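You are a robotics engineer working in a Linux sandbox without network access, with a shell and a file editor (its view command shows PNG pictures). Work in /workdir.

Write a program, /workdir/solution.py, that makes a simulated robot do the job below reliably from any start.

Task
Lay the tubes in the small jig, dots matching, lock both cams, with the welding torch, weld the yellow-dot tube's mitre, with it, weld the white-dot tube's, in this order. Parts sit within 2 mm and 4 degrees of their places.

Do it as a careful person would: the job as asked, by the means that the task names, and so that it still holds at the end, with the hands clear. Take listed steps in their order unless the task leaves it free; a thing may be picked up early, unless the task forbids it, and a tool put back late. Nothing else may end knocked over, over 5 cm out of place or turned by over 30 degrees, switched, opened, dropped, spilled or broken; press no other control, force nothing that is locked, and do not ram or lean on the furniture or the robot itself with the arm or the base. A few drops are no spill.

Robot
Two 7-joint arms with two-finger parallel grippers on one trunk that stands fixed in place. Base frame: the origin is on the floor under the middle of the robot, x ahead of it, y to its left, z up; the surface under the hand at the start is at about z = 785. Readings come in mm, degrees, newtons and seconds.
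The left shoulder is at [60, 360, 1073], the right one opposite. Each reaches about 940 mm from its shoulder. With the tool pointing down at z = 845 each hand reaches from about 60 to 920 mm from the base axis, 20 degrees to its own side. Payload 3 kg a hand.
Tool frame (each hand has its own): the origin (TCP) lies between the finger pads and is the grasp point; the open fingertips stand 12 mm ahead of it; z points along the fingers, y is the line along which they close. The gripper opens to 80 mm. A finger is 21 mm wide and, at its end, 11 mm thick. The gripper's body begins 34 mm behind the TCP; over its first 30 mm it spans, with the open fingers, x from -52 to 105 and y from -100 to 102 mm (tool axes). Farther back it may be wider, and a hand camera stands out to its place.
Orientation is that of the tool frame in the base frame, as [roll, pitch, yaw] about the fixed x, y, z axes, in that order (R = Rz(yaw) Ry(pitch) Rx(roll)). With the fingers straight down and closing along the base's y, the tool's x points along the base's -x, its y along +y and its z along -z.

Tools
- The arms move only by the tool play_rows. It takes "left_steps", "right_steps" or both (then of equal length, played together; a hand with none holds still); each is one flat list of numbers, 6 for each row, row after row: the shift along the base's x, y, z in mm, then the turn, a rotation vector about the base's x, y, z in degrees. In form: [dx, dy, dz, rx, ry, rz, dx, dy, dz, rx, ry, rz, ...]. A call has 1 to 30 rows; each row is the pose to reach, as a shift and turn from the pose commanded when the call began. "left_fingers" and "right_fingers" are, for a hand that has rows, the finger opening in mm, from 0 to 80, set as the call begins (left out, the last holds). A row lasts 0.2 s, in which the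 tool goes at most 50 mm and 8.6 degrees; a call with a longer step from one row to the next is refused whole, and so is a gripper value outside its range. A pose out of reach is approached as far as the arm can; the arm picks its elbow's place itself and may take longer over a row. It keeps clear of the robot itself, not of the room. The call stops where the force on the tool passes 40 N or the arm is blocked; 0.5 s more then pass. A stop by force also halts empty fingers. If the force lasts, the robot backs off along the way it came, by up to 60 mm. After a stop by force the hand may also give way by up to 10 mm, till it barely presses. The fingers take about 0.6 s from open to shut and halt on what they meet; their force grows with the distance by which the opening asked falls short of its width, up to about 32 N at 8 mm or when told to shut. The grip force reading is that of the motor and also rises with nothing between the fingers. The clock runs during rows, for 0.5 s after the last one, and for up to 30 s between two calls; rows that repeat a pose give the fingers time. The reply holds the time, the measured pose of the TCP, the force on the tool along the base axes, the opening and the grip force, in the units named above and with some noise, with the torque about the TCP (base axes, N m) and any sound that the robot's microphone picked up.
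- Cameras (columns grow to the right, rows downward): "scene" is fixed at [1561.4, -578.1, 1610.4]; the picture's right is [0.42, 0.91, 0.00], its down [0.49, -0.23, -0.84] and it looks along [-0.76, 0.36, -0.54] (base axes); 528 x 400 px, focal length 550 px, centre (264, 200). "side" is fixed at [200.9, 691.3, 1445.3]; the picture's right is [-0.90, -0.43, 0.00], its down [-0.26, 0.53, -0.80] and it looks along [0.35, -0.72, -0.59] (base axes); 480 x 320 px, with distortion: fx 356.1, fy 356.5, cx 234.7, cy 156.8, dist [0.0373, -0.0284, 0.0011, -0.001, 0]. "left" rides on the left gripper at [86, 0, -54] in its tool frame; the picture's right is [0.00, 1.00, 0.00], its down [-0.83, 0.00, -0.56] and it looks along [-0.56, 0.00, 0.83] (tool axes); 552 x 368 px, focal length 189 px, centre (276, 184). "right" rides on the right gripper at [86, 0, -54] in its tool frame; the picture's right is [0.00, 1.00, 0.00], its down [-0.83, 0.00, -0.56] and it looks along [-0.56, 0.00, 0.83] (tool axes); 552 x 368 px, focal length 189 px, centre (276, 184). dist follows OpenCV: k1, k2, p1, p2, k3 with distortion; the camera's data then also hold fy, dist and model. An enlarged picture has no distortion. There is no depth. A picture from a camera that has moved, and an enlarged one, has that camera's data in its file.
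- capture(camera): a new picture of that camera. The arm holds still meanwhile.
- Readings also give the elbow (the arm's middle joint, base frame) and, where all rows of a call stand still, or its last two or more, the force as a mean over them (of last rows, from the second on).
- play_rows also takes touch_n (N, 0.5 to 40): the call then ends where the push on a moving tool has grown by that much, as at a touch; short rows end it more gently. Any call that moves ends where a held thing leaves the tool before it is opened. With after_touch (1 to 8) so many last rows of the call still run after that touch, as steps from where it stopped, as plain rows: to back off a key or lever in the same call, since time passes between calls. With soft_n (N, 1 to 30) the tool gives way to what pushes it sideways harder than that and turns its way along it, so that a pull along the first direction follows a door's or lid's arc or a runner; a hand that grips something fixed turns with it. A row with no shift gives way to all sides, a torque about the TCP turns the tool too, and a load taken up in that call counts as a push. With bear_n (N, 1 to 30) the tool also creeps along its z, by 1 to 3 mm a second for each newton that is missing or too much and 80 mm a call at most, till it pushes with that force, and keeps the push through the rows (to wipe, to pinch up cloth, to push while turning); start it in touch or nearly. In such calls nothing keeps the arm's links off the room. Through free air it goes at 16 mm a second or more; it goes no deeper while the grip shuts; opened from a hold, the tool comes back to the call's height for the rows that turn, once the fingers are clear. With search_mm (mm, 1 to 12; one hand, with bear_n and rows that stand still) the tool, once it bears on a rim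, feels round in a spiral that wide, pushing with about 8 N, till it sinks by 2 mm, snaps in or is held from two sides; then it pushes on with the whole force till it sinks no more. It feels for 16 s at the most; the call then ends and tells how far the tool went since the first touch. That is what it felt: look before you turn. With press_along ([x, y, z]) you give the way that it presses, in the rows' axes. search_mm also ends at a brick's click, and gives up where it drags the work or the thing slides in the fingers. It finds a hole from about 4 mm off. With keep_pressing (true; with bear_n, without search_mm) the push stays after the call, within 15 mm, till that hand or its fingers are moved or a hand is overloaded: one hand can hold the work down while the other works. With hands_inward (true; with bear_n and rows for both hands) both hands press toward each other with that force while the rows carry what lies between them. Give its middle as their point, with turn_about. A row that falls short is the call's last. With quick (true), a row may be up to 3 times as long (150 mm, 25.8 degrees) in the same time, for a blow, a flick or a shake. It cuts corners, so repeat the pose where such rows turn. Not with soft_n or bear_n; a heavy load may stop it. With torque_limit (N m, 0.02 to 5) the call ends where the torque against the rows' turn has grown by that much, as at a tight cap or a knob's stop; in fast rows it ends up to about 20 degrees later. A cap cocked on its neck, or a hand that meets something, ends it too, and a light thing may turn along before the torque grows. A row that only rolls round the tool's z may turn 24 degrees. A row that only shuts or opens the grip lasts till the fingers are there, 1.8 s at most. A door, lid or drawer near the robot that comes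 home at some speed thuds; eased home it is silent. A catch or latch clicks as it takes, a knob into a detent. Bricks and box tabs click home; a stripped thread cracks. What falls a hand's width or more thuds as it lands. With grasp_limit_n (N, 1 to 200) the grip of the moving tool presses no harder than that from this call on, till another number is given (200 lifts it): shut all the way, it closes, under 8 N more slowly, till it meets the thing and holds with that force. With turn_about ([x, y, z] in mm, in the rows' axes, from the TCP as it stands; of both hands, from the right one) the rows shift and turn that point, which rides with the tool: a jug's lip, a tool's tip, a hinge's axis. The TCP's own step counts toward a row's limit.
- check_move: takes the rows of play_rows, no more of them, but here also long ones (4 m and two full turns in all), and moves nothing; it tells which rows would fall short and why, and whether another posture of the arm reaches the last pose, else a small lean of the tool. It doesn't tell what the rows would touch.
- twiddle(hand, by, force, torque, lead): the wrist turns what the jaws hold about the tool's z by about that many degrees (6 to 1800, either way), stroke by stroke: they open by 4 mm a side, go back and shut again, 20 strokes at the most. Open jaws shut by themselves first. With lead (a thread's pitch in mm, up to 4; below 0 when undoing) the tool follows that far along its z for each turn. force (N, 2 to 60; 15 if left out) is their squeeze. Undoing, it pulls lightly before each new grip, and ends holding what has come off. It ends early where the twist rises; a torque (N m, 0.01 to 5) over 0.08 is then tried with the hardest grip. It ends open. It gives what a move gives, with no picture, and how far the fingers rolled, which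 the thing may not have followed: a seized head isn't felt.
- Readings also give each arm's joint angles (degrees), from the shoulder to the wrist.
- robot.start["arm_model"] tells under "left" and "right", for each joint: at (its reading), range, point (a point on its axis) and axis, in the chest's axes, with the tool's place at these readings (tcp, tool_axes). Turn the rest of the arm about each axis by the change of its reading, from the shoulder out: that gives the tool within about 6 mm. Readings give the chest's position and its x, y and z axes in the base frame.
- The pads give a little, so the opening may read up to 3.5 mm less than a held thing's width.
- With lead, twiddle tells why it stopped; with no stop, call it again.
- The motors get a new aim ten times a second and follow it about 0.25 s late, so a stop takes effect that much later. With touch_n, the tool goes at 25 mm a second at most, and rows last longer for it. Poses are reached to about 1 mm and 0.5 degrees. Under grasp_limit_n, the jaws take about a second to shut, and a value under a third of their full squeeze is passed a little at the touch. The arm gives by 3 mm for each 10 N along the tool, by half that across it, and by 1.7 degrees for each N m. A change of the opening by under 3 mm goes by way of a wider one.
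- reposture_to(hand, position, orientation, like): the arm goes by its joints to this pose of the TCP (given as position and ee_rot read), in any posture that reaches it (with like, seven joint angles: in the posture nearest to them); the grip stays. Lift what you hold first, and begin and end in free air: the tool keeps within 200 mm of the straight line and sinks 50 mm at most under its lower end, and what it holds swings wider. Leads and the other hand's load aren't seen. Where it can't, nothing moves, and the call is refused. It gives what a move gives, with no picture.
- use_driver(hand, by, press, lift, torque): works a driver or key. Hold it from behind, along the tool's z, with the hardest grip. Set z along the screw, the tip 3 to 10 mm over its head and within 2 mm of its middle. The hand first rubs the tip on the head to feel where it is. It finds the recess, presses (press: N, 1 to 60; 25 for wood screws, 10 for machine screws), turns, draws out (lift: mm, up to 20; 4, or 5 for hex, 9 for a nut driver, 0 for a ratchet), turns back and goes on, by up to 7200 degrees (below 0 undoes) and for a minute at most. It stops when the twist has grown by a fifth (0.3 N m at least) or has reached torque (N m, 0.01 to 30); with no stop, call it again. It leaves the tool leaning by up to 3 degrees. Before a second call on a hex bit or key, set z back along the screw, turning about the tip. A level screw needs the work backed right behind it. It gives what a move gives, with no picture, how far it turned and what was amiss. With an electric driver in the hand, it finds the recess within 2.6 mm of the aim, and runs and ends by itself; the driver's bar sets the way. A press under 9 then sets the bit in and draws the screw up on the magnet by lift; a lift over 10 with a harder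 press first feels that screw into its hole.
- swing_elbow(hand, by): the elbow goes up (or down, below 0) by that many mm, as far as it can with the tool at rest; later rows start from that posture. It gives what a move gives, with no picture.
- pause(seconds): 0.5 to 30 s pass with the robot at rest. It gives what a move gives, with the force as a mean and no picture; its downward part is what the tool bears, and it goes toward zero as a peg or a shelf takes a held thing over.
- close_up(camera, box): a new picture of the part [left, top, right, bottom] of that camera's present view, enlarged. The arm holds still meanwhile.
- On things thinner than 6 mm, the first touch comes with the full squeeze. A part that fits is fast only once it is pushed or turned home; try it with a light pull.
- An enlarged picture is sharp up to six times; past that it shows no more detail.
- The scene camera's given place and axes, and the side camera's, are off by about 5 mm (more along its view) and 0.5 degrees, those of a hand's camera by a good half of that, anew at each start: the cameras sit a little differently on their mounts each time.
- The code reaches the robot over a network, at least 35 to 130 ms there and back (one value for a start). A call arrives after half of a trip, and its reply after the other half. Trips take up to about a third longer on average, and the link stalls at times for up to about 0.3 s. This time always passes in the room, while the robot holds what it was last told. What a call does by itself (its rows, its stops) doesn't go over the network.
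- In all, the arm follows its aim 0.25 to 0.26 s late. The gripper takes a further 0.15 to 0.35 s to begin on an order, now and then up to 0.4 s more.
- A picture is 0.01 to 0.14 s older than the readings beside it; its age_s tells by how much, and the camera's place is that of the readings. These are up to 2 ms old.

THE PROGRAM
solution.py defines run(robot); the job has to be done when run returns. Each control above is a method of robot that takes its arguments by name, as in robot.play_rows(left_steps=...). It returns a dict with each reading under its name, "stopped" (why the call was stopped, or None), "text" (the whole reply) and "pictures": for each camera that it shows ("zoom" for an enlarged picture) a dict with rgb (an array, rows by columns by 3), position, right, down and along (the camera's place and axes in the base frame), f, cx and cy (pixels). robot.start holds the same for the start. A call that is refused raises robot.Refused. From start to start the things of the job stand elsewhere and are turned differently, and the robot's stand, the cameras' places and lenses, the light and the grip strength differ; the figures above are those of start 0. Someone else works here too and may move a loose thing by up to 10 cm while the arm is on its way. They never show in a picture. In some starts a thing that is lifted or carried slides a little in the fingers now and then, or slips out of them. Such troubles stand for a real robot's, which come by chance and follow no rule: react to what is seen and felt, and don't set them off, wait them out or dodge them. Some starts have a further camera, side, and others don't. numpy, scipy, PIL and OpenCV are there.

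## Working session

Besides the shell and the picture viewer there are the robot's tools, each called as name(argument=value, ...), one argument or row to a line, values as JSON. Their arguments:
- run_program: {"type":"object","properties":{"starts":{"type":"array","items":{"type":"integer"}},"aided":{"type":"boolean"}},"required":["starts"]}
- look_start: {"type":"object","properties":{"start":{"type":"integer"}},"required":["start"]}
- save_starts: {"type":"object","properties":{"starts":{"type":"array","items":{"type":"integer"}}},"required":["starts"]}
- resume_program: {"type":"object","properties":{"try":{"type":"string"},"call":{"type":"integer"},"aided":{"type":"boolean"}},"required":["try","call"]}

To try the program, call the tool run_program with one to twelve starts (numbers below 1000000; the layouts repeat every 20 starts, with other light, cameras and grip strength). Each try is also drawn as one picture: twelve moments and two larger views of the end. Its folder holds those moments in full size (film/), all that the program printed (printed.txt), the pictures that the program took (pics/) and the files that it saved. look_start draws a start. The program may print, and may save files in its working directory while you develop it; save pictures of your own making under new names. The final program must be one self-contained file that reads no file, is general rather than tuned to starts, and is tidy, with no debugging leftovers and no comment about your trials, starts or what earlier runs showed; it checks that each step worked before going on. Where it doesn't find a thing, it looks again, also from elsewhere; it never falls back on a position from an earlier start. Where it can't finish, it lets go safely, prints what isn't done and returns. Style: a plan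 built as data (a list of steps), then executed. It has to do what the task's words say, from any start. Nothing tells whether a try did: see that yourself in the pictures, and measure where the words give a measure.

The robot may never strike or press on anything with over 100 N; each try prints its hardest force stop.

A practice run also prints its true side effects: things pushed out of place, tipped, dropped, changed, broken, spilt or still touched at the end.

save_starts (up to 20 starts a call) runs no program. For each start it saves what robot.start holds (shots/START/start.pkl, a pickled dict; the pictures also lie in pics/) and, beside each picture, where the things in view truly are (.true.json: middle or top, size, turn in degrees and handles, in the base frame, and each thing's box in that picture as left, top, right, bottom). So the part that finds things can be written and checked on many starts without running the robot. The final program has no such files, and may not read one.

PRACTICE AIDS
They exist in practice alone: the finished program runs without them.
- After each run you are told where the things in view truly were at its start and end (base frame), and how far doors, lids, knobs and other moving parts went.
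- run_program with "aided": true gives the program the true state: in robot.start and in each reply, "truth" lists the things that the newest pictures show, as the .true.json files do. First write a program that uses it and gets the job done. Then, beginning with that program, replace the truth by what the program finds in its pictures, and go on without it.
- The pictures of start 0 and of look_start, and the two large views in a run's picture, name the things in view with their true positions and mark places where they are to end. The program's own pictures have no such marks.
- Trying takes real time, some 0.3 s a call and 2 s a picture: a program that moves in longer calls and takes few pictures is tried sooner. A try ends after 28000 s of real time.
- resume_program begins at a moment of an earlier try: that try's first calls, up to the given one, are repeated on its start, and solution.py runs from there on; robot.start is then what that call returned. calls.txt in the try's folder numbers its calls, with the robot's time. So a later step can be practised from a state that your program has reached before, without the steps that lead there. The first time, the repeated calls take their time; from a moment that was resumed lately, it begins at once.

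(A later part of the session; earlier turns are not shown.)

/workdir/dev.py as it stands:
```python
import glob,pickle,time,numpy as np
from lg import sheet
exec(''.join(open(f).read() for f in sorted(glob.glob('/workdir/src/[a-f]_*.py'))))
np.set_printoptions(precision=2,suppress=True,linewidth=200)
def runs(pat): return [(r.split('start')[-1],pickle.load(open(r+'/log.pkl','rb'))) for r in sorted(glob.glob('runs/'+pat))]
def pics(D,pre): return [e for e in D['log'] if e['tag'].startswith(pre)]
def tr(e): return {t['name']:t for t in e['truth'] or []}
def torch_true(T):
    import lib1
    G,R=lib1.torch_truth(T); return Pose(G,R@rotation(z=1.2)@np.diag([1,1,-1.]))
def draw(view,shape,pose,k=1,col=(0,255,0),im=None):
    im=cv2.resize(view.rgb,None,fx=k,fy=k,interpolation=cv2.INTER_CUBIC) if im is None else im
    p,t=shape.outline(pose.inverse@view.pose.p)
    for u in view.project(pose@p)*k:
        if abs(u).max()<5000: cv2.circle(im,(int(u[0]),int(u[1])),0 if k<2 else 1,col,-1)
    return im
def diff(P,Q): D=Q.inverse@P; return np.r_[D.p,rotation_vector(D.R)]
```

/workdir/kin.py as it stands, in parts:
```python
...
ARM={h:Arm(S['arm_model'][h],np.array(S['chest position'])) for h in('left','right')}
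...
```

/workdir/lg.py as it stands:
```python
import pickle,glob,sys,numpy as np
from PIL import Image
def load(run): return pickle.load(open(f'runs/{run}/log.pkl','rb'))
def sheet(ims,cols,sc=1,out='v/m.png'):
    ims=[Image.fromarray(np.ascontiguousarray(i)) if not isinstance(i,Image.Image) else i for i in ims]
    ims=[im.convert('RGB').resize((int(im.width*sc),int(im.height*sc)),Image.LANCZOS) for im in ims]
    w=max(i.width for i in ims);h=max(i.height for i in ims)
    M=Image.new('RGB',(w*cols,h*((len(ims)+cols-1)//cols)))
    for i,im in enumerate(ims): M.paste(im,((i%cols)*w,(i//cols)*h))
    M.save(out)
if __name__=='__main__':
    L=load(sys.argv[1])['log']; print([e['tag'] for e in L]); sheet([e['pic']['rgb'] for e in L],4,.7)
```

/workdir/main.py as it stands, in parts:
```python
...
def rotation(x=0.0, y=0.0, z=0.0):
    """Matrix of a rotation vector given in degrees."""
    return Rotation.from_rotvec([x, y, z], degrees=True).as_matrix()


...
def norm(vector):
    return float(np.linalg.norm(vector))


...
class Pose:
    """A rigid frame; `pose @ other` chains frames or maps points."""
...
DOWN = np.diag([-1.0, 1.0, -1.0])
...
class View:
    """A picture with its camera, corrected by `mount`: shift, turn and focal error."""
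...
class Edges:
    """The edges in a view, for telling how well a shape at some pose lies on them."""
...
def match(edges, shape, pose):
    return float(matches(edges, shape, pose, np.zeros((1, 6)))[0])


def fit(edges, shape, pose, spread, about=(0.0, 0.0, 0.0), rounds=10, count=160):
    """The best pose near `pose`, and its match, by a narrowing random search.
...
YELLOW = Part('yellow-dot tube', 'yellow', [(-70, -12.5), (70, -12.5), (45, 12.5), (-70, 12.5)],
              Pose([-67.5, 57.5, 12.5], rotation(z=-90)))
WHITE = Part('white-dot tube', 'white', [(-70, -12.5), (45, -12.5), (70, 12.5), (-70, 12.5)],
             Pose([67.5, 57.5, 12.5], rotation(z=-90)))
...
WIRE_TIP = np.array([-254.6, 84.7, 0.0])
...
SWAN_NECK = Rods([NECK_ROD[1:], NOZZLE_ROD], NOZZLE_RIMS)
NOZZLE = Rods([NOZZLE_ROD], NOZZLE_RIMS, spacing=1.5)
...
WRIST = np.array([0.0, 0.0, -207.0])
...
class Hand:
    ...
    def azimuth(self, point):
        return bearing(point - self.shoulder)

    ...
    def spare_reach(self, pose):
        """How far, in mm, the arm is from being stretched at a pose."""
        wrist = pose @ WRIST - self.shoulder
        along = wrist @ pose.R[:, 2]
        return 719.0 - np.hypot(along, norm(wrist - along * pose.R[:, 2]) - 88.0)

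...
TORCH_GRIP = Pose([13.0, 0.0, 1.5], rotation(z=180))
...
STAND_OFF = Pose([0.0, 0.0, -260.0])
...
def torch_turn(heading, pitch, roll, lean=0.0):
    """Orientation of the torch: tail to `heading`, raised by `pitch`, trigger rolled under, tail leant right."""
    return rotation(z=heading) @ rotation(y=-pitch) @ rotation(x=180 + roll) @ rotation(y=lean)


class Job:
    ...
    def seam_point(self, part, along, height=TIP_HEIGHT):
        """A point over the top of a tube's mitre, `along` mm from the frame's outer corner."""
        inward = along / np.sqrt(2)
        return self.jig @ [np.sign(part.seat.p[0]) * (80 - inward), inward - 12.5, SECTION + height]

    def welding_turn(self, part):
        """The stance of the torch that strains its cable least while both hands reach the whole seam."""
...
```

run_program(
  starts=[3,4,14,13],
  aided=true,
)

```text
start 3: the program ran to its end; ended at 630 s after 324 calls; force stops 0; side effects: none; picture: runs/026_start3/film.png
truly, at the start (base frame, mm): mitred bar middle [680.0, 133.0, 797.0], turned -114.0 degrees; yellow-dot tube middle [576.0, 53.0, 797.0], turned -177.0 degrees; white-dot tube middle [631.0, 307.0, 797.0], turned -77.0 degrees; welding torch middle [641.0, -416.0, 801.0], turned -4.0 degrees; torch trigger middle [652.0, -396.0, 802.0], turned to -0.0 degrees (shut 0.0, open 8.0); yellow cam lever middle [610.0, -40.0, 811.0], turned to 90.0 degrees (shut 0.0, open 90.0); white cam lever middle [720.0, -40.0, 811.0], turned to 90.0 degrees (shut 0.0, open 90.0); angle bracket middle [837.0, -150.0, 804.0], turned -90.0 degrees; fillet base plate middle [820.0, -150.0, 787.0], turned -90.0 degrees; channel offcut middle [860.0, -21.0, 810.0], turned -90.0 degrees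; gas nozzle middle [519.0, -531.0, 800.0], turned -4.0 degrees; near frame rail middle [996.0, -108.0, 869.0], turned -90.0 degrees; near clamp arm middle [1019.0, -381.0, 900.0], turned to 1.3 degrees (shut 0.0, open 85.0)
truly, at the end (base frame, mm): mitred bar middle [665.0, -188.0, 807.0], turned -90.0 degrees; yellow-dot tube middle [598.0, -130.0, 807.0], turned -90.0 degrees; white-dot tube middle [732.0, -130.0, 807.0], turned -90.0 degrees; welding torch middle [642.0, -415.0, 802.0], turned -2.0 degrees; gas nozzle middle [523.0, -533.0, 802.0], turned -2.0 degrees; torch trigger middle [653.0, -395.0, 802.0], turned to -0.0 degrees (shut 0.0, open 8.0); butt joint plate middle [814.0, 290.0, 787.0], turned -90.0 degrees; box section offcut middle [880.0, 492.0, 812.0], turned 0.0 degrees; butt joint plate middle [866.0, 290.0, 787.0], turned -90.0 degrees
truly, parts that move: torch trigger turns from 0 (shut) to 8 (open) degrees: -0 at the start, -0 to 4.6 on the way, -0 at the end; yellow cam lever turns from 0 (shut) to 90 (open) degrees: 90 at the start, 1.4 to 90 on the way, 1.4 at the end; white cam lever turns from 0 (shut) to 90 (open) degrees: 90 at the start, 0.9 to 90 on the way, 0.9 at the end; near clamp arm turns from 0 (shut) to 85 (open) degrees: 1.3 at the start, 1.3 to 1.3 on the way, 1.3 at the end; near clamp handle turns from 0 (shut) to 60 (open) degrees: -0 at the start, -0 to -0 on the way, -0 at the end; first ram pusher slides from 0 (shut) to 25 (open) mm: 21.7 at the start, 21.7 to 21.7 on the way, 21.7 at the end
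tip quality 0.673872400088953
tip quality 0.5922728205713579
The job is done.

start 4: the program ran to its end; ended at 748 s after 414 calls; force stops 0; side effects: none; picture: runs/026_start4/film.png
truly, at the start (base frame, mm): mitred bar middle [610.0, 421.0, 797.0], turned -41.0 degrees; yellow-dot tube middle [625.0, 266.0, 797.0], turned 2.0 degrees; white-dot tube middle [672.0, 313.0, 797.0], turned -2.0 degrees; welding torch middle [644.0, -360.0, 801.0], turned -6.0 degrees; yellow cam lever middle [610.0, 60.0, 811.0], turned to 90.0 degrees (shut 0.0, open 90.0); butt joint plate middle [814.0, 390.0, 787.0], turned -90.0 degrees; white cam lever middle [720.0, 60.0, 811.0], turned to 90.0 degrees (shut 0.0, open 90.0)
truly, at the end (base frame, mm): mitred bar middle [665.0, -88.0, 807.0], turned -90.0 degrees; yellow-dot tube middle [598.0, -30.0, 807.0], turned -90.0 degrees; white-dot tube middle [732.0, -30.0, 807.0], turned -90.0 degrees; welding torch middle [647.0, -363.0, 801.0], turned -5.0 degrees; gas nozzle middle [523.0, -476.0, 799.0], turned -5.0 degrees; torch trigger middle [658.0, -344.0, 801.0], turned to -0.0 degrees (shut 0.0, open 8.0); torch cable middle [701.0, -278.0, 818.0]; butt joint plate middle [814.0, 390.0, 787.0], turned -90.0 degrees; butt joint plate middle [866.0, 390.0, 787.0], turned -90.0 degrees; box section offcut middle [880.0, 592.0, 812.0], turned 0.0 degrees; yellow cam lever middle [598.0, 72.0, 811.0], turned to 0.0 degrees (shut 0.0, open 90.0)
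truly, parts that move: yellow cam lever turns from 0 (shut) to 90 (open) degrees: 90 at the start, -0 to 90 on the way, 0 at the end; white cam lever turns from 0 (shut) to 90 (open) degrees: 90 at the start, -0 to 90 on the way, 0 at the end; torch trigger turns from 0 (shut) to 8 (open) degrees: -0 at the start, -0 to 4.1 on the way, -0 at the end; near clamp arm turns from 0 (shut) to 85 (open) degrees: 1.3 at the start, 1.3 to 1.3 on the way, 1.3 at the end; near clamp handle turns from 0 (shut) to 60 (open) degrees: -0 at the start, -0 to -0 on the way, -0 at the end; first ram pusher slides from 0 (shut) to 25 (open) mm: 21.7 at the start, 21.7 to 21.7 on the way, 21.7 at the end
tip quality 0.6438631414326059
tip quality 0.652665443386948
tip quality 0.6353777757825111
tip quality 0.23757159428465718
tip quality 0.6190240155942206
tip quality 0.5515588646546448
The job is done.

start 14: the program ran to its end; ended at 612 s after 315 calls; force stops 0; side effects: none; picture: runs/026_start14/film.png
truly, at the start (base frame, mm): mitred bar middle [558.0, 69.0, 797.0], turned 96.0 degrees; yellow-dot tube middle [629.0, 191.0, 797.0], turned -116.0 degrees; white-dot tube middle [541.0, 309.0, 797.0], turned -99.0 degrees; welding torch middle [531.0, -463.0, 802.0], turned 2.0 degrees; butt joint plate middle [714.0, 290.0, 787.0], turned -90.0 degrees; yellow cam lever middle [510.0, -40.0, 811.0], turned to 90.0 degrees (shut 0.0, open 90.0); butt joint plate middle [766.0, 290.0, 787.0], turned -90.0 degrees; white cam lever middle [620.0, -40.0, 811.0], turned to 90.0 degrees (shut 0.0, open 90.0); torch trigger middle [539.0, -443.0, 802.0], turned to -0.0 degrees (shut 0.0, open 8.0); box section offcut middle [780.0, 492.0, 812.0],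 turned 0.0 degrees; angle bracket middle [737.0, -150.0, 804.0], turned -90.0 degrees; fillet base plate middle [720.0, -150.0, 787.0], turned -90.0 degrees; channel offcut middle [760.0, 56.0, 810.0], turned -92.0 degrees; square tube middle [914.0, 462.0, 865.0], turned 0.0 degrees; channel offcut middle [760.0, -21.0, 810.0], turned -90.0 degrees; square tube middle [917.0, 483.0, 865.0], turned 0.0 degrees
truly, at the end (base frame, mm): mitred bar middle [565.0, -188.0, 807.0], turned -90.0 degrees; yellow-dot tube middle [498.0, -130.0, 807.0], turned -90.0 degrees; white-dot tube middle [632.0, -130.0, 807.0], turned -90.0 degrees; welding torch middle [531.0, -462.0, 802.0], turned 4.0 degrees; torch trigger middle [539.0, -442.0, 802.0], turned to -0.0 degrees (shut 0.0, open 8.0); gas nozzle middle [427.0, -594.0, 802.0], turned 4.0 degrees; box section offcut middle [780.0, 492.0, 812.0], turned 0.0 degrees; butt joint plate middle [714.0, 290.0, 787.0], turned -90.0 degrees; butt joint plate middle [766.0, 290.0, 787.0], turned -90.0 degrees; torch cable middle [882.0, -420.0, 858.0]; near clamp arm middle [919.0, -381.0, 900.0], turned to 1.3 degrees (shut 0.0, open 85.0); square tube middle [914.0, 462.0, 865.0], turned 0.0 degrees; first ram pusher middle [902.0, -566.0, 877.0], slid to 21.7 (shut 0.0, open 25.0); square tube middle [917.0, 483.0, 865.0], turned 0.0 degrees; near clamp handle middle [951.0, -381.0, 950.0], turned to -0.0 degrees (shut 0.0, open 60.0); square tube middle [920.0, 504.0, 865.0], turned 0.0 degrees
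truly, parts that move: yellow cam lever turns from 0 (shut) to 90 (open) degrees: 90 at the start, -0 to 90 on the way, 0 at the end; white cam lever turns from 0 (shut) to 90 (open) degrees: 90 at the start, -0 to 90 on the way, 0 at the end; torch trigger turns from 0 (shut) to 8 (open) degrees: -0 at the start, -0 to 4.8 on the way, -0 at the end; near clamp arm turns from 0 (shut) to 85 (open) degrees: 1.3 at the start, 1.3 to 1.3 on the way, 1.3 at the end; first ram pusher slides from 0 (shut) to 25 (open) mm: 21.7 at the start, 21.7 to 21.7 on the way, 21.7 at the end; near clamp handle turns from 0 (shut) to 60 (open) degrees: -0 at the start, -0 to -0 on the way, -0 at the end
tip quality 0.36904122342415463
tip quality 0.35555545041910347
tip quality 0.6418428266771051
tip quality 0.545842265151152
The job is done.

start 13: the program ran to its end; ended at 564 s after 298 calls; force stops 0; side effects: none; picture: runs/026_start13/film.png
truly, at the start (base frame, mm): mitred bar middle [474.0, 243.0, 797.0], turned -85.0 degrees; yellow-dot tube middle [541.0, 296.0, 797.0], turned 5.0 degrees; white-dot tube middle [489.0, 378.0, 797.0], turned 31.0 degrees; welding torch middle [533.0, -293.0, 801.0], turned -1.0 degrees; angle bracket middle [737.0, 0.0, 804.0], turned -90.0 degrees; fillet base plate middle [720.0, 0.0, 787.0], turned -90.0 degrees; near frame rail middle [896.0, 42.0, 869.0], turned -90.0 degrees; white cam lever middle [620.0, 110.0, 811.0], turned to 90.0 degrees (shut 0.0, open 90.0); near clamp handle middle [951.0, -231.0, 950.0], turned to -0.0 degrees (shut 0.0, open 60.0); near clamp arm middle [919.0, -231.0, 900.0], turned to 1.3 degrees (shut 0.0, open 85.0); yellow cam lever middle [510.0, 110.0, 811.0],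 turned to 90.0 degrees (shut 0.0, open 90.0); channel offcut middle [760.0, 129.0, 810.0], turned -90.0 degrees; torch trigger middle [543.0, -273.0, 802.0], turned to -0.0 degrees (shut 0.0, open 8.0); torch cable middle [904.0, -282.0, 861.0]; channel offcut middle [760.0, 206.0, 810.0], turned -92.0 degrees; butt joint plate middle [714.0, 440.0, 787.0], turned -90.0 degrees
truly, at the end (base frame, mm): mitred bar middle [565.0, -38.0, 807.0], turned -90.0 degrees; yellow-dot tube middle [498.0, 20.0, 807.0], turned -90.0 degrees; white-dot tube middle [632.0, 20.0, 807.0], turned -90.0 degrees; welding torch middle [733.0, -27.0, 1031.0], turned 10.0 degrees; torch trigger middle [741.0, -26.0, 1051.0], turned to -0.0 degrees (shut 0.0, open 8.0); gas nozzle middle [629.0, -39.0, 900.0], turned 10.0 degrees; white cam lever middle [633.0, 122.0, 811.0], turned to -0.0 degrees (shut 0.0, open 90.0); near frame rail middle [896.0, 42.0, 869.0], turned -90.0 degrees; yellow cam lever middle [498.0, 122.0, 811.0], turned to 0.0 degrees (shut 0.0, open 90.0); channel offcut middle [760.0, 129.0, 810.0], turned -90.0 degrees; angle bracket middle [737.0, 0.0, 804.0], turned -90.0 degrees; channel offcut middle [760.0, 206.0, 810.0], turned -92.0 degrees; near clamp handle middle [951.0, -231.0, 950.0], turned to -0.0 degrees (shut 0.0, open 60.0); fillet base plate middle [720.0, 0.0, 787.0], turned -90.0 degrees; near clamp arm middle [919.0, -231.0, 900.0], turned to 1.3 degrees (shut 0.0, open 85.0); torch cable middle [968.0, -276.0, 981.0]
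truly, parts that move: white cam lever turns from 0 (shut) to 90 (open) degrees: 90 at the start, -0 to 90 on the way, -0 at the end; near clamp handle turns from 0 (shut) to 60 (open) degrees: -0 at the start, -0 to -0 on the way, -0 at the end; near clamp arm turns from 0 (shut) to 85 (open) degrees: 1.3 at the start, 1.3 to 1.3 on the way, 1.3 at the end; yellow cam lever turns from 0 (shut) to 90 (open) degrees: 90 at the start, -0 to 90 on the way, 0 at the end; torch trigger turns from 0 (shut) to 8 (open) degrees: -0 at the start, -0 to 1.8 on the way, -0 at the end; first ram pusher slides from 0 (shut) to 25 (open) mm: 21.7 at the start, 21.7 to 21.7 on the way, 21.7 at the end; wire speed dial turns from 0 (shut) to 240 (open) degrees: 120 at the start, 120 to 120 on the way, 120 at the end
tip quality 0.6483626644958834
tip quality 0.4741827227804795
tip quality 0.4317819426740484
tip quality 0.47281224197440314
tip quality 0.4390939232067975
tip quality 0.4313491219168385
Stopped: the white-dot tube's mitre could not be welded. Not done: weld the white-dot tube's mitre; put the torch back; take the hands clear.
```

```bash
cd /workdir; python3 rep.py '026*' -a | grep -v "as much as was asked" | cut -c1-170
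```

```text
== runs/026_start13
   #72 < pick_part:yellow None
   #186 weld_run:yellow : heard: click
   #208 < measure_tip False tip in hand [270.38 -75.51 -10.04] <[13.
   #221 < measure_tip False tip in hand [270.4 -75.4 -10.2] <[13.2  
   #253 < measure_tip False tip in hand [269.93 -78.95 -23.5 ] <[14.
   #266 < measure_tip False tip in hand [269.93 -78.91 -23.54] <[14.
   #298 < measure_tip False tip in hand [265.59 -79.54 -21.9 ] <[10.
   real s 1005.18
== runs/026_start14
   #62 < pick_part:yellow None
   #184 < measure_tip False tip in hand [267.54 -84.82   1.92] <[13.
   #197 < measure_tip False tip in hand [267.55 -84.79   1.88] <[13.
   #251 line_up:yellow : heard: click
   #263 weld_run:yellow : heard: click
   #297 weld_run:white : heard: click
   real s 1137.44
== runs/026_start3
   #79 < pick_part:white None
   #119 < seat_part:white False
   #125 < is_seated:white False
   #164 < seat_part:white False
   #170 < is_seated:white False
   #270 weld_run:yellow : heard: click
   #307 weld_run:white : heard: click
   real s 1054.12
== runs/026_start4
   #166 < line_up:yellow False
   #215 < line_up:yellow False
   #264 < line_up:yellow False
   #292 < measure_tip False tip in hand [267.62 -84.59   1.14] <[13.
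   #356 weld_run:yellow : heard: click
   #396 weld_run:white : heard: click
   real s 1637.87
```

View /workdir/v/m.png

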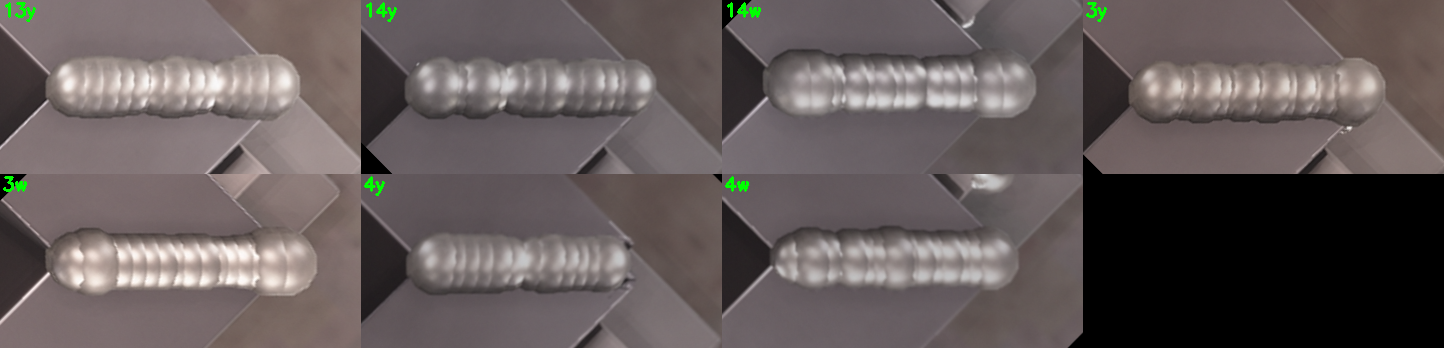

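```bash
cd /workdir && cat > t15.py <<'E'
from dev import *
import sys
ims=[]
for name,D in runs(sys.argv[1]):
    L=D['log']; idx=[i for i,e in enumerate(L) if e['tag'].endswith('measure_tip')]
    pairs=[(a,b) for a,b in zip(idx,idx[1:]) if b-a==2]
    for a,b in pairs:
        es=[L[a],L[b]]; views=[View(e['pic'],e['mount']) for e in es]
        T0=Pose(*L[b]['right'])@Pose(*L[b]['held']); torch=T0
        for blur, shape, scale in [(6.0, SWAN_NECK, 1.0), (3.0, SWAN_NECK, 0.4), (1.5, NOZZLE, 0.15)]:
            torch, q = fit([Edges(view, blur) for view in views], shape, torch, scale * np.array([2.5, 0, 0, 2, 1.5, 1.2]), [13,0,1.5])
        try: TT=torch_true(tr(L[a+1]))
        except KeyError:
            TT=torch_true(tr(L[b]))
        print(name,L[b]['n'],'q %.2f'%q,[round(match([Edges(v,1.5)],NOZZLE,torch),2) for v in views],'init err',T0@WIRE_TIP-TT@WIRE_TIP,'err',torch@WIRE_TIP-TT@WIRE_TIP)
        if q<0.5 and len(ims)<8:
            for v in views: ims.append(cv2.resize(draw(v,SWAN_NECK,torch),(380,380)))
sheet(ims,4,1)
E
python3 t15.py '026*'
```

```text
13 174 q 0.65 [0.66, 0.64] init err [ 1.39  0.72 -0.05] err [-1.56 -1.1   2.31]
13 208 q 0.47 [0.48, 0.47] init err [-1.98 -0.07  2.23] err [-1.48 -1.58  2.62]
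13 221 q 0.43 [0.43, 0.43] init err [-1.64  0.35  2.98] err [-1.78 -0.66  3.55]
13 253 q 0.47 [0.48, 0.47] init err [ 0.53 -1.4   0.65] err [-1.68 -0.61  2.68]
13 266 q 0.44 [0.39, 0.49] init err [ 0.66 -2.05  0.75] err [-1.24 -2.16  2.56]
13 298 q 0.43 [0.42, 0.45] init err [ 0.68 -3.99 -0.36] err [-1.5  -0.78  1.48]
14 184 q 0.37 [0.06, 0.67] init err [ 2.33 27.08 -0.51] err [-0.28  5.38  8.54]
14 197 q 0.36 [0.06, 0.65] init err [ 2.24 27.81 -1.23] err [-0.28  6.09  8.65]
14 242 q 0.64 [0.59, 0.69] init err [ 2.1  -9.69 -0.61] err [-2.23 -0.95  1.61]
14 285 q 0.55 [0.46, 0.64] init err [-2.36 -0.9   0.62] err [-2.35 -1.37  0.8 ]
3 252 q 0.67 [0.66, 0.69] init err [ 5.52 -9.77 -3.44] err [-0.58 -0.68  2.09]
3 295 q 0.59 [0.62, 0.56] init err [  7.   -12.25  -2.08] err [-1.19 -0.55  1.64]
4 158 q 0.64 [0.68, 0.61] init err [0.33 1.22 0.39] err [-0.05 -0.6   2.26]
4 207 q 0.65 [0.7, 0.61] init err [0.19 1.09 0.16] err [-0.24 -0.5   2.8 ]
4 256 q 0.64 [0.67, 0.6] init err [-0.93  2.48  1.04] err [-0.85 -0.93  3.12]
4 292 q 0.24 [0.26, 0.22] init err [-16.16  55.15   0.77] err [-20.2    9.82   2.57]
4 338 q 0.62 [0.66, 0.58] init err [ 2.32 -5.66 -1.14] err [-0.81 -0.65  2.26]
4 378 q 0.55 [0.62, 0.48] init err [-1.82 -1.63  2.28] err [-1.08 -0.97  1.65]
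```

View /workdir/v/m.png

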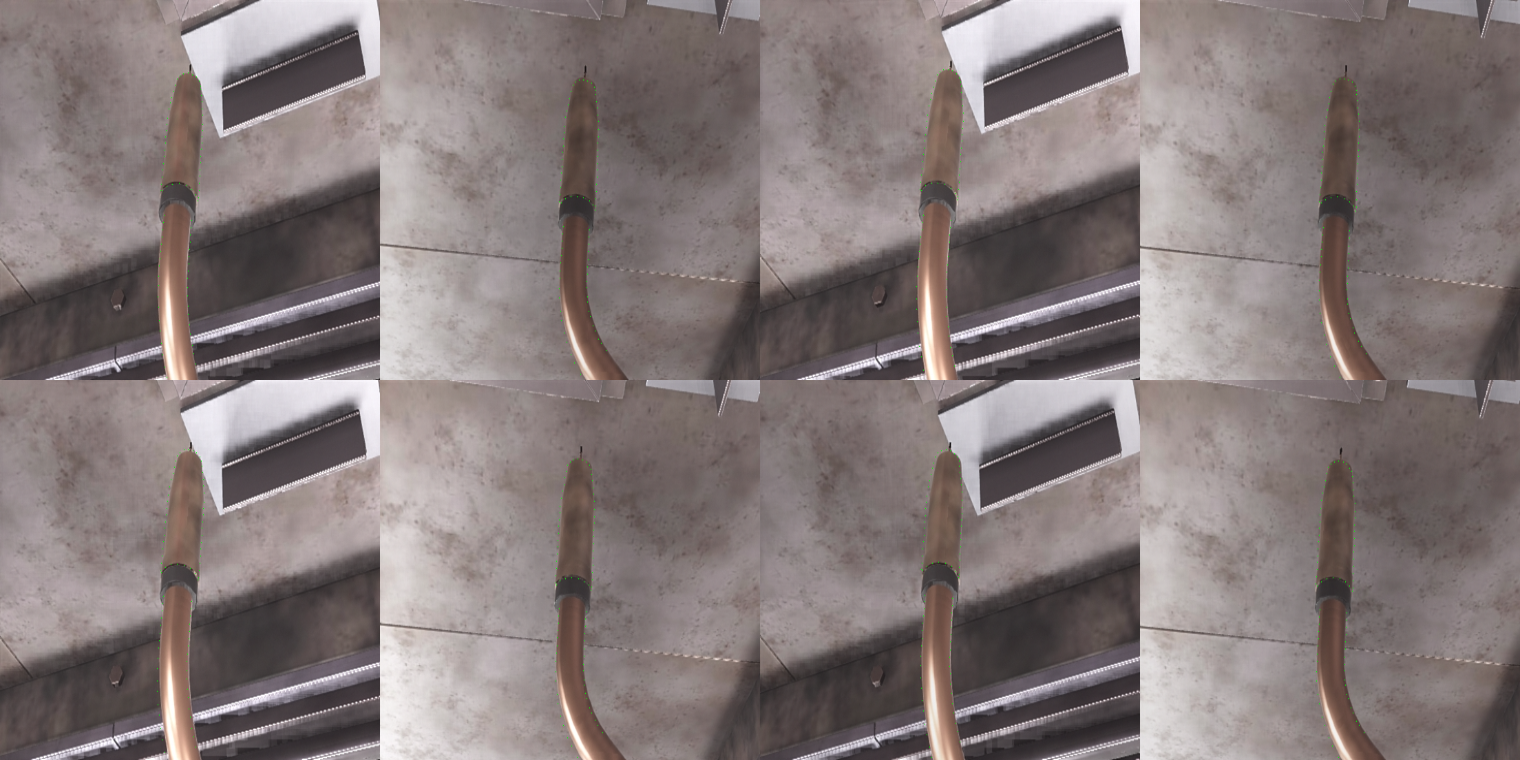

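```bash
cd /workdir && cat > lw.py <<'E'
import sys,re
run,a,b=sys.argv[1],int(sys.argv[2]),int(sys.argv[3]); on=False
for l in open(f'runs/{run}/log.txt'):
    t=l.strip(); m=re.match(r'#(\d+)',t)
    if m: on=a<=int(m.group(1))<=b
    if on and not t.startswith('> torch_is') and not re.match(r'#\d+ pic',t):
        t=re.sub(r'(\.\d)0\b',r'\1',t); t=re.sub(r' +',' ',t)
        if '-q' not in sys.argv: t=re.sub(r' q \([^)]*\)','',t)
        print(t[:260])
E
python3 lw.py 026_start4 135 170; echo; python3 lw.py 026_start14 243 264
```

```text
#135 239.3 play (l 2 (688.1 59.3 858.4) F (-0.3 -0.6 -0.2) T [-0.02 -0.01 -0.04] gap 30.5)
#136 240.9 play (l 5 (687.2 60.2 833.3) F (0.1 0.4 -0.1) T [ 0. -0.01 -0.01] gap 30.5)
#137 242.6 play (l 4 (687.1 60.2 832.5) F (-0.2 0.2 -0.1) T [ 0.1 -0.01 0.03] gap 17.2)
#138 249.2 play (l 30 (732.6 104.7 832.7) F (-7.5 0.7 -0.8) T [-0.04 0.01 -0.03] gap 17.2)
#139 251.8 play (l 4 (732.7 104.7 832.6) F (-0.1 -1.1 -0.4) T [ 0.01 0.03 -0.01] gap 30.3)
#140 253.6 play (l 6 (734.9 104.5 906.2) F (0.1 0.4 -0.3) T [ 0.01 -0.01 0.01] gap 30.3)
= cam_angle (90.0 0.61)
< lock:white None
> check_parts
#143 256.8 play (l 7 (664.5 -29.4 930.1) F (0.4 0.4 0.2) T [0.01 0.01 0.03] gap 30.3)
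> is_seated:red
< is_seated:red True
> is_seated:yellow
< is_seated:yellow True
> is_seated:white
< is_seated:white True
< check_parts None
> take_torch
< take_torch None
> weld:yellow
> take_torch
< take_torch None
> hover:yellow
< torch_is_steady False tip in hand [263.91 -89.25 -12.22] <[10.9 -0.4 -2.3] [ 0. -2.2 179.1]>
#148 262.8 play (r 14 (730.7 -85.6 1105.4) F (0.5 -1.1 -7.2) T [ 0.13 0.14 -0.11] gap 34.7)
< torch_is_steady True tip in hand [263.85 -89.07 -15.01] <[10.9 -0.3 -2.6] [ 0. -2.8 179.1]>
< hover:yellow True
> measure_tip
#151 267.6 play (l 15 (458.1 -20.2 1078.9) F (0.5 -0.6 -0.4) T [ 0.02 -0.03 0. ] gap 30.3)
< torch_is_steady True tip in hand [263.82 -89.12 -15.24] <[10.9 -0.3 -2.6] [ 0. -2.9 179.1]>
#156 273.1 play (l 13 (590.3 62.9 1080.1) F (0.5 -0.7 0.8) T [-0.02 -0. -0. ] gap 30.3)
< measure_tip True tip in hand [262.86 -87.25 -16.84] <[ 9.5 -0.2 -2.4] [ -1.9 -2.6 179.5]>
#159 277.6 play (r 8 (716.2 -94.2 1067.0) F (0.7 -0.1 -7.0) T [ 0.14 0.06 -0.04] gap 34.7)
> reach_trigger
> face_torch
#160 279.3 play (l 6 (659.2 161.0 1052.4) F (-0.9 0.2 -0.2) T [-0. -0.03 0.02] gap 70.3)
#161 281.9 repo (l 0 (659.7 161.7 1052.2) F (0.0 -0.5 0.1) T [-0.02 0.04 -0.04] gap 70.3)
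#162 284.4 play (l 10 (682.6 -47.0 1042.6) F (-0.3 0.2 0.6) T [ 0.03 -0.04 -0.02] gap 70.3)
< face_torch True
#163 287.0 play (l 10 (690.0 -94.5 1042.2) F (-1.0 1.8 0.1) T [ 0.17 0.03 -0.03] gap 70.3)
#164 288.5 play (l 5 (685.3 -97.4 1044.7) F (1.9 1.1 -1.7) T [0.14 0.01 0.02] gap 71.1)
< reach_trigger True
> line_up:yellow
< torch_is_steady False tip in hand [261.16 -87.03 -50.69] <[11.3 -0.2 -5.5] [ 0.1 -10.3 179.5]>
< line_up:yellow False
#167 290.8 play (l 2 (688.8 -97.9 1042.1) F (-0.5 1.8 0.5) T [ 0.16 0.04 -0.05] gap 70.4)
> back_away
#168 294.1 play (l 14 (658.8 160.4 1050.3) F (0.3 0.5 0.4) T [-0.01 0. -0.02] gap 70.4)
#169 295.1 play (l 2 (658.8 160.1 1050.2) F (0.8 0.5 0.3) T [ 0.03 -0. -0.02] gap 70.4)
#170 298.1 repo (l 0 (659.2 160.4 1050.1) F (-0.3 -0.1 -0.4) T [ 0. 0.01 -0. ] gap 70.4)
< back_away None

#243 469.7 play (r 8 (621.1 -194.2 1069.8) F (0.2 0.5 -6.6) T [0.04 0.03 0.23] gap 34.9)
> reach_trigger
> face_torch
#244 471.3 play (l 5 (548.8 56.7 1057.8) F (-0.1 0.0 0.0) T [ 0.01 -0.04 0.01] gap 69.5)
#245 474.1 repo (l 0 (551.7 58.3 1056.9) F (-0.1 -0.4 0.3) T [-0.02 0.02 0.01] gap 69.5)
#246 476.7 play (l 10 (583.2 -147.0 1042.9) F (-0.4 0.2 -0.3) T [-0.01 -0. -0.01] gap 69.5)
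< face_torch True
#247 479.6 play (l 11 (591.0 -199.0 1041.8) F (0.8 0.4 -0.9) T [-0. -0.03 0.02] gap 69.5)
#248 481.0 play (l 4 (585.6 -198.1 1044.1) F (3.4 -0.2 -0.7) T [ 0.03 -0.02 0.02] gap 70.0)
< reach_trigger True
> line_up:yellow
< torch_is_steady True tip in hand [270.33 -76.73 -27.28] <[14.4 0.6 -4.2] [ 0.3 -5.3 -178.3]>
#251 484.3 play (l 7 (590.0 -197.0 1041.0) F (3.3 1.0 -1.1) T [-0.04 -0.03 -0.06] gap 70.0) (r 7 (625.8 -192.3 1065.0) F (-2.3 -1.1 -3.6) T [0.07 0.03 0.25] gap 34.9) !! heard: click
< torch_is_steady True tip in hand [270.32 -76.85 -26.94] <[14.4 0.5 -4.2] [ 0.3 -5.2 -178.4]>
#254 487.6 play (l 7 (588.8 -195.2 1041.7) F (2.2 0.3 -1.5) T [-0.03 0.02 0.01] gap 70.0) (r 7 (623.4 -189.8 1067.9) F (-2.6 -0.1 -5.7) T [ 0.09 -0.02 0.31] gap 34.9)
< torch_is_steady True tip in hand [270.32 -76.69 -27.42] <[14.4 0.6 -4.2] [ 0.3 -5.3 -178.3]>
#257 491.0 play (l 7 (589.8 -194.7 1040.7) F (2.4 0.7 -0.1) T [-0.01 0. -0.01] gap 70.0) (r 7 (624.5 -189.5 1066.2) F (-2.3 0.2 -4.9) T [0.07 0.03 0.3 ] gap 34.9)
< torch_is_steady True tip in hand [270.33 -76.65 -27.42] <[14.4 0.6 -4.2] [ 0.3 -5.3 -178.3]>
#260 494.3 play (l 7 (589.4 -195.5 1041.4) F (1.6 1.1 -1.9) T [-0.08 -0.05 -0.06] gap 70.0) (r 7 (624.7 -191.2 1066.6) F (-1.4 -1.3 -5.0) T [0.09 0.07 0.27] gap 34.9)
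< torch_is_steady True tip in hand [270.32 -76.8 -27.11] <[14.4 0.6 -4.2] [ 0.3 -5.3 -178.3]>
< line_up:yellow True
> weld_run:yellow
#263 502.2 play (l 30 (614.3 -172.8 1041.0) F (1.8 1.9 -1.3) T [-0.06 0. -0.05] gap 69.9) (r 30 (649.0 -167.5 1067.0) F (-1.7 -1.8 -5.1) T [0.1 0.07 0.22] gap 34.9) !! heard: click
< weld_run:yellow None
#264 503.2 play (l 2 (617.7 -172.6 1037.2) F (-0.8 -0.7 0.6) T [-0.01 0.01 -0.02] gap 69.9)
> back_away
```

```bash
cd /workdir && ls runs/026_start4/film; python3 - <<'E'
import glob
from PIL import Image
from lg import sheet
F=sorted(glob.glob('runs/026_start4/film/*'))
print([Image.open(f).size for f in F][:3])
E
python3 lw.py 026_start4 208 216 | grep -E "^#21[23]|steady"; python3 lw.py 026_start4 257 265 | grep -E "^#26[12]|steady";  python3 lw.py 026_start4 339 356 | grep -E "^#3|steady"
```

```text
00_0s.png
01_31s.png
02_72s.png
03_98s.png
04_128s.png
05_181s.png
06_225s.png
07_316s.png
08_400s.png
09_497s.png
10_685s.png
11_748s.png
[(640, 400), (640, 400), (640, 400)]
#212 370.7 play (l 11 (689.4 -87.4 1042.5) F (-0.5 2.2 -0.5) T [ 0.16 -0.03 -0.03] gap 69.5)
#213 372.0 play (l 4 (685.5 -88.9 1044.1) F (2.1 1.2 -1.7) T [0.2 0.03 0.06] gap 70.4)
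< torch_is_steady False tip in hand [260.19 -87.13 -56.89] <[11.5 -0.2 -6. ] [ 0.1 -11.6 179.5]>
#261 454.0 play (l 10 (688.1 -84.9 1041.7) F (-0.5 2.3 0.8) T [0.15 0. 0.02] gap 69.8)
#262 455.4 play (l 4 (684.4 -85.6 1045.3) F (0.8 2.8 -0.7) T [ 0.13 -0.01 0.04] gap 70.5)
< torch_is_steady False tip in hand [259.78 -87.68 -57.21] <[11.3 -0.2 -6. ] [ 0.1 -11.6 179.4]>
#339 607.8 play (r 9 (720.1 -91.4 1067.5) F (0.3 0.8 -6.6) T [ 0.06 -0. -0.1 ] gap 35.2)
#340 609.4 play (l 5 (651.5 161.0 1056.6) F (0.5 0.6 0.5) T [ 0.01 -0.02 0.05] gap 70.1)
#341 611.8 repo (l 0 (650.0 161.7 1054.6) F (0.0 -0.2 -0.2) T [ 0. -0.03 -0.03] gap 70.1)
#342 614.4 play (l 10 (682.6 -45.9 1042.3) F (-0.1 0.8 -0.7) T [ 0.01 -0.01 -0. ] gap 70.1)
#343 617.0 play (l 10 (691.3 -93.9 1040.9) F (0.0 0.6 -1.0) T [ 0.01 -0.02 -0. ] gap 70.1)
#344 618.3 play (l 4 (687.3 -95.3 1043.6) F (1.4 1.3 -0.9) T [-0.04 -0.04 -0.03] gap 70.3)
< torch_is_steady True tip in hand [266.33 -86.31 -10.46] <[12.3 -0.3 -2.4] [ 0.3 -1.9 179.7]>
#347 621.6 play (l 7 (690.5 -91.9 1041.9) F (1.6 1.1 -1.9) T [-0.04 0. -0.02] gap 70.3) (r 7 (722.7 -88.2 1066.4) F (-1.5 -1.3 -6.1) T [ 0.12 0.07 -0.05] gap 35.2)
< torch_is_steady True tip in hand [266.32 -86.33 -10.6 ] <[12.3 -0.3 -2.5] [ 0.3 -1.9 179.7]>
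#350 624.8 play (l 7 (690.2 -91.8 1042.8) F (1.0 1.2 -1.1) T [-0.02 -0.04 -0.07] gap 70.3) (r 7 (724.7 -86.9 1066.5) F (-0.8 -0.5 -5.2) T [ 0.13 0.06 -0.06] gap 35.2)
< torch_is_steady True tip in hand [266.27 -86.54 -10.32] <[12.3 -0.3 -2.4] [ 0.3 -1.9 179.6]>
#353 628.0 play (l 7 (690.7 -92.1 1041.9) F (1.1 1.4 -2.6) T [-0.09 -0.02 0. ] gap 70.3) (r 7 (722.7 -87.7 1065.6) F (-1.5 -0.7 -5.7) T [ 0.13 0.07 -0.08] gap 35.2)
< torch_is_steady True tip in hand [266.33 -86.31 -10.7 ] <[12.3 -0.3 -2.5] [ 0.3 -2. 179.7]>
#356 635.8 play (l 30 (712.5 -68.8 1041.6) F (0.5 0.2 -2.4) T [-0.07 -0.04 -0.05] gap 69.9) (r 30 (746.1 -64.8 1066.7) F (-0.8 -0.8 -5.7) T [ 0.09 0. -0.13] gap 35.2) !! heard: click
```

View /workdir/runs/026_start4/film.png

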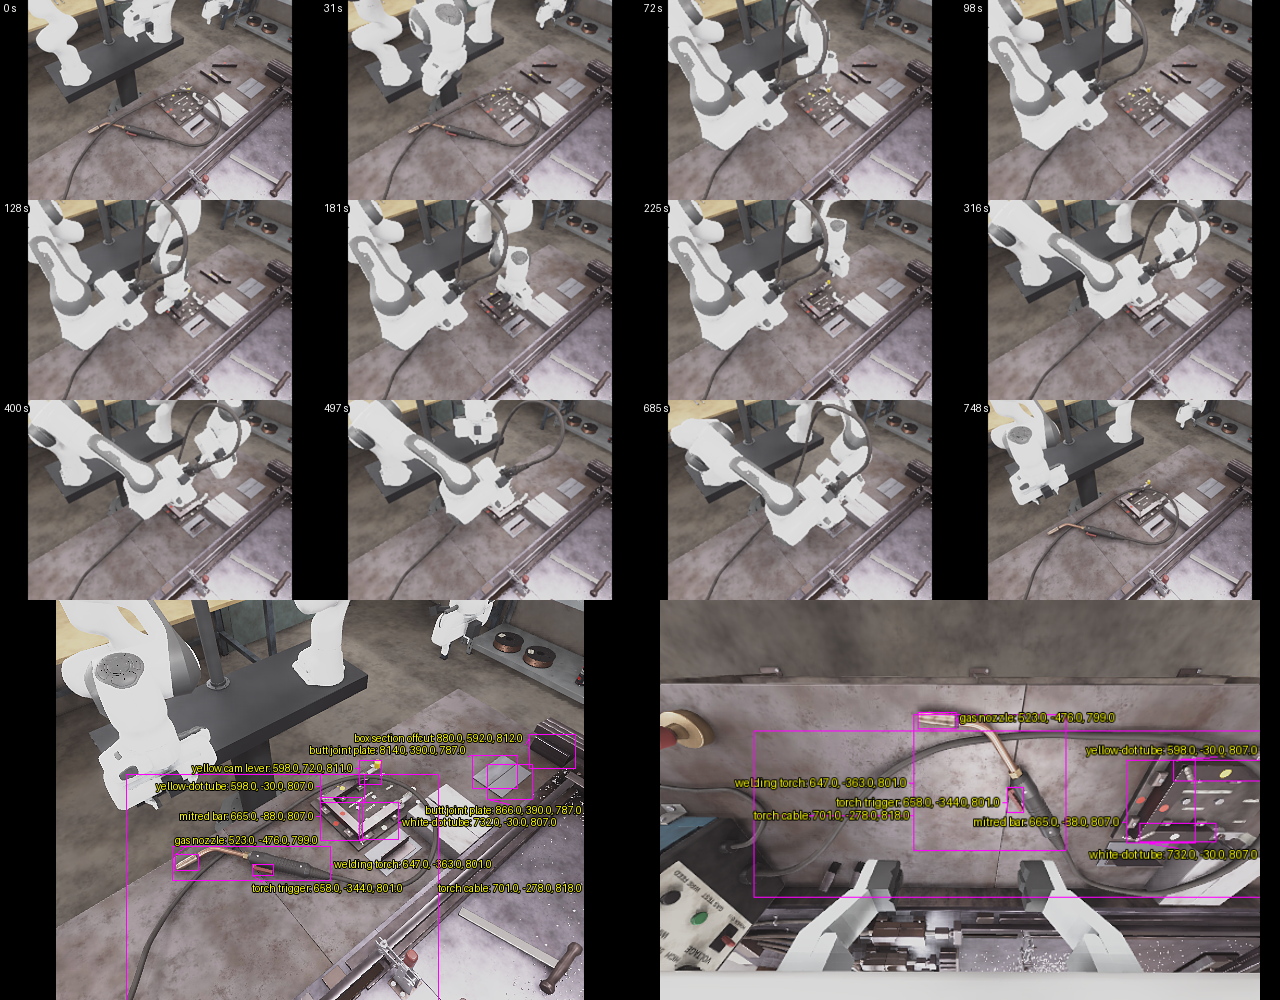

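```bash
cd /workdir && cat > t14.py <<'E'
import numpy as np,pickle,importlib,sys,time
exec(open('main.py').read())
from kin import ARM,S
np.set_printoptions(precision=0,suppress=True,linewidth=200)
class R: start=S
job=Job(R); job.torch_in_hand=TORCH_GRIP.inverse
def ik(h,P,q): return ARM[h].ik(P.p,P.R,q,it=80,gain=0)
for roll in (0,12):
  TRIGGER_REST=Pose([-14,30,2],rotation(x=roll)@rotation(z=-100)@DOWN)@Pose([10.5,-9,0])
  print(TRIGGER_REST.p,TRIGGER_REST.R.T*100)
  for jx,py in [(465,10),(615,10),(665,-40),(665,60),(665,110)]:
    job.jig=Pose([jx,py-147.5,795])
    for part in (YELLOW,WHITE):
        T=job.welding_turn(part); t=Pose(job.seam_point(part,17),T)@Pose(-WIRE_TIP)
        o=min(product(range(0, 25, 4), range(44, 69, 4), range(-6, 19, 3)),key=lambda o:norm(torch_turn(o[0],o[1],90,o[2])-T))
        L=t@TRIGGER_REST; far=L@STAND_OFF
        q,e=ik('left',far,[-job.left.azimuth(far@WRIST),25,0,110,100,80,-10]); q0=q
        for s in np.linspace(-260,0,14): q,e2=ik('left',L@Pose([0,0,s]),q)
        print(jx,py,o,'%d/%d'%(job.right.spare_reach(t@job.torch_in_hand.inverse),job.left.spare_reach(L)),q0,round(e),q,round(e2))
E
python3 t14.py; python3 lw.py 026_start4 171 262 | grep -E "^#[0-9]+ [0-9.]+ play \(r|steady|measure_tip [TF]" | cut -c1-120
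```

```text
[-21.  42.   2.] [[  17.   98.    0.]
 [  98.  -17.    0.]
 [   0.    0. -100.]]
465 10 (12, 44, 6) 305/248 [   8.   -0.   -1.  145.   99.   79. -200.] 0 [  25.   21.   13.  118.  122.   56. -203.] 0
465 10 (12, 44, 6) 170/137 [   8.   19.   -3.  120.   97.   79. -192.] 0 [  25.   37.    7.   93.  110.   57. -190.] 0
615 10 (12, 44, 6) 156/125 [   8.   20.   -3.  117.   97.   79. -191.] 0 [  25.   39.    6.   90.  109.   57. -188.] 0
615 10 (16, 52, 6) 37/40 [ -9.  30.  17. 101.  92.  67. 119.] 145 [ 16.  57.  21.  60.  90.  45. 119.] 177
665 -40 (12, 44, 6) 104/56 [  13.   28.   -4.  105.  100.   76. -187.] 0 [  30.   53.    2.   67.  106.   54. -178.] 0
665 -40 (12, 68, -3) 65/41 [-24.  36.  39. 105.  93.  62. 119.] 70 [ 11.  60.  35.  60.  90.  41. 119.] 105
665 60 (12, 44, 6) 103/103 [ -5.  27.   4. 107.  90.  81. 119.] 160 [  2.  47.  30.  83.  90.  50. 119.] 168
665 60 (12, 64, 6) 53/44 [ -2.  31.   4.  95.  90.  77. 119.] 125 [ 15.  54.  14.  62.  90.  53. 119.] 151
665 110 (12, 44, 6) 96/122 [ -3.  28.  -3. 106.  89.  87. 119.] 161 [ -2.  43.  29.  89.  90.  55. 119.] 165
665 110 (12, 64, 6) 48/62 [ -2.  31.  -1.  94.  90.  83. 119.] 126 [ 10.  49.  15.  70.  90.  56. 119.] 142
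[-21.  42.   4.] [[ 17.  96.  20.]
 [ 98. -17.  -4.]
 [  0.  21. -98.]]
465 10 (12, 44, 6) 305/257 [  14.  -18.    1.  154.  105.   59. -192.] 0 [  28.   18.   14.  118.  128.   41. -204.] 0
465 10 (12, 44, 6) 170/151 [  0.   3.  11. 131. 100.  61. 119.] 157 [ -9.  51.  59.  93.  90.  17. 119.] 135
615 10 (12, 44, 6) 156/139 [ -2.   6.  13. 128.  99.  61. 119.] 159 [ -5.  49.  53.  90.  90.  20. 119.] 145
615 10 (12, 52, 6) 52/46 [ -6.  20.  18. 108.  93.  56. 119.] 154 [ 21.  54.  15.  62.  90.  37. 119.] 189
665 -40 (12, 44, 6) 104/70 [  18.   15.   -3.  116.  101.   59. -185.] 0 [  33.   48.    3.   71.  105.   39. -176.] 0
665 -40 (12, 64, -3) 45/44 [-49.  49.  77. 114.  93.  26. 119.] 49 [ 10.  61.  43.  60.  90.  23. 119.] 105
665 60 (12, 44, 6) 103/120 [ -4.  12.   9. 120.  92.  65. 119.] 168 [  1.  44.  35.  87.  90.  34. 119.] 169
665 60 (12, 60, 6) 35/50 [ -7.  19.  14. 107.  93.  60. 119.] 133 [ 17.  52.  15.  64.  90.  39. 119.] 163
665 110 (12, 44, 6) 96/141 [ -4.  12.   2. 120.  89.  71. 119.] 168 [ -4.  40.  35.  93.  90.  38. 119.] 166
665 110 (8, 60, 6) 46/61 [  0.  23.  -1. 102.  89.  72. 119.] 140 [ 14.  48.  11.  69.  90.  48. 119.] 161
#171 300.8 play (r 11 (716.9 -183.5 1115.8) F (-0.1 -0.1 -7.8) T [ 0.17 0.06 -0.1 ] gap 34.6)
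< torch_is_steady True tip in hand [260.93 -87.02 -51.97] <[11.3 -0.2 -5.6] [ 0.1 -10.5 179.5]>
#174 304.6 play (r 9 (727.3 -57.7 1108.9) F (-0.1 -0.6 -7.7) T [ 0.16 0.13 -0.13] gap 34.6)
< torch_is_steady True tip in hand [260.52 -87.11 -53.96] <[11.3 -0.2 -5.7] [ 0.1 -11. 179.5]>
#184 324.8 play (r 3 (733.2 -85.4 1106.0) F (0.3 0.1 -6.9) T [ 0.14 0.09 -0.09] gap 34.6)
< torch_is_steady False tip in hand [262.18 -87.55 -41.11] <[11.1 -0.2 -4.6] [ 0.1 -8.3 179.4]>
#194 344.2 play (r 2 (733.2 -86.1 1107.3) F (-1.1 -0.7 -7.7) T [ 0.14 0.06 -0.09] gap 34.6)
< torch_is_steady False tip in hand [263.89 -87.47 -26.36] <[11.2 -0.2 -3.5] [ 0.1 -5.2 179.4]>
#197 346.6 play (r 2 (730.1 -71.3 1106.3) F (0.1 0.0 -7.0) T [ 0.09 0.06 -0.08] gap 34.6)
< torch_is_steady True tip in hand [263.78 -87.54 -27.31] <[11.2 -0.2 -3.5] [ 0.1 -5.4 179.4]>
< torch_is_steady True tip in hand [263.75 -87.53 -27.65] <[11.2 -0.2 -3.6] [ 0.1 -5.4 179.4]>
< measure_tip True tip in hand [262.29 -85.1 -28.92] <[ 9.1 -0. -3.3] [ -1.6 -5.2 179.9]>
#208 360.9 play (r 8 (715.3 -84.2 1066.6) F (-0.2 -0.4 -7.5) T [ 0.19 0.04 -0.04] gap 34.6)
< torch_is_steady False tip in hand [260.19 -87.13 -56.89] <[11.5 -0.2 -6. ] [ 0.1 -11.6 179.5]>
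#220 384.5 play (r 11 (715.1 -173.7 1116.4) F (-0.2 0.6 -6.9) T [ 0.06 0.06 -0.1 ] gap 34.7)
< torch_is_steady True tip in hand [259.82 -87.13 -58.7 ] <[11.5 -0.2 -6.1] [ 0.1 -11.9 179.5]>
#223 388.3 play (r 9 (727.3 -56.8 1107.3) F (-0.3 -0.2 -7.3) T [ 0.15 0.19 -0.11] gap 34.7)
< torch_is_steady True tip in hand [259.73 -87.12 -59.14] <[11.5 -0.2 -6.2] [ 0.1 -12. 179.5]>
#233 408.6 play (r 3 (734.2 -86.3 1107.0) F (-1.1 -0.6 -7.5) T [ 0.1 0.05 -0.09] gap 34.7)
< torch_is_steady False tip in hand [260.79 -87.1 -52.58] <[11.3 -0.2 -5.6] [ 0.1 -10.7 179.5]>
#243 427.8 play (r 2 (732.5 -85.9 1106.9) F (-0.1 -0.6 -8.0) T [ 0.14 0.08 -0.11] gap 34.7)
< torch_is_steady False tip in hand [263.64 -87.3 -27.88] <[11. -0.2 -3.6] [ 0.1 -5.5 179.5]>
#246 430.1 play (r 2 (729.4 -71.1 1106.4) F (-0.8 -0.5 -6.4) T [ 0.14 0.05 -0.12] gap 34.7)
< torch_is_steady True tip in hand [263.61 -87.27 -28.3 ] <[11. -0.2 -3.6] [ 0.1 -5.6 179.5]>
< torch_is_steady True tip in hand [263.57 -87.31 -28.55] <[11. -0.2 -3.6] [ 0.1 -5.6 179.5]>
< measure_tip True tip in hand [262.1 -85.38 -31.74] <[ 9.3 -0. -3.4] [ -3. -5.4 179.8]>
#257 444.4 play (r 8 (714.8 -81.4 1067.7) F (-0.1 0.0 -6.6) T [ 0.12 0.05 -0.06] gap 34.7)
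```

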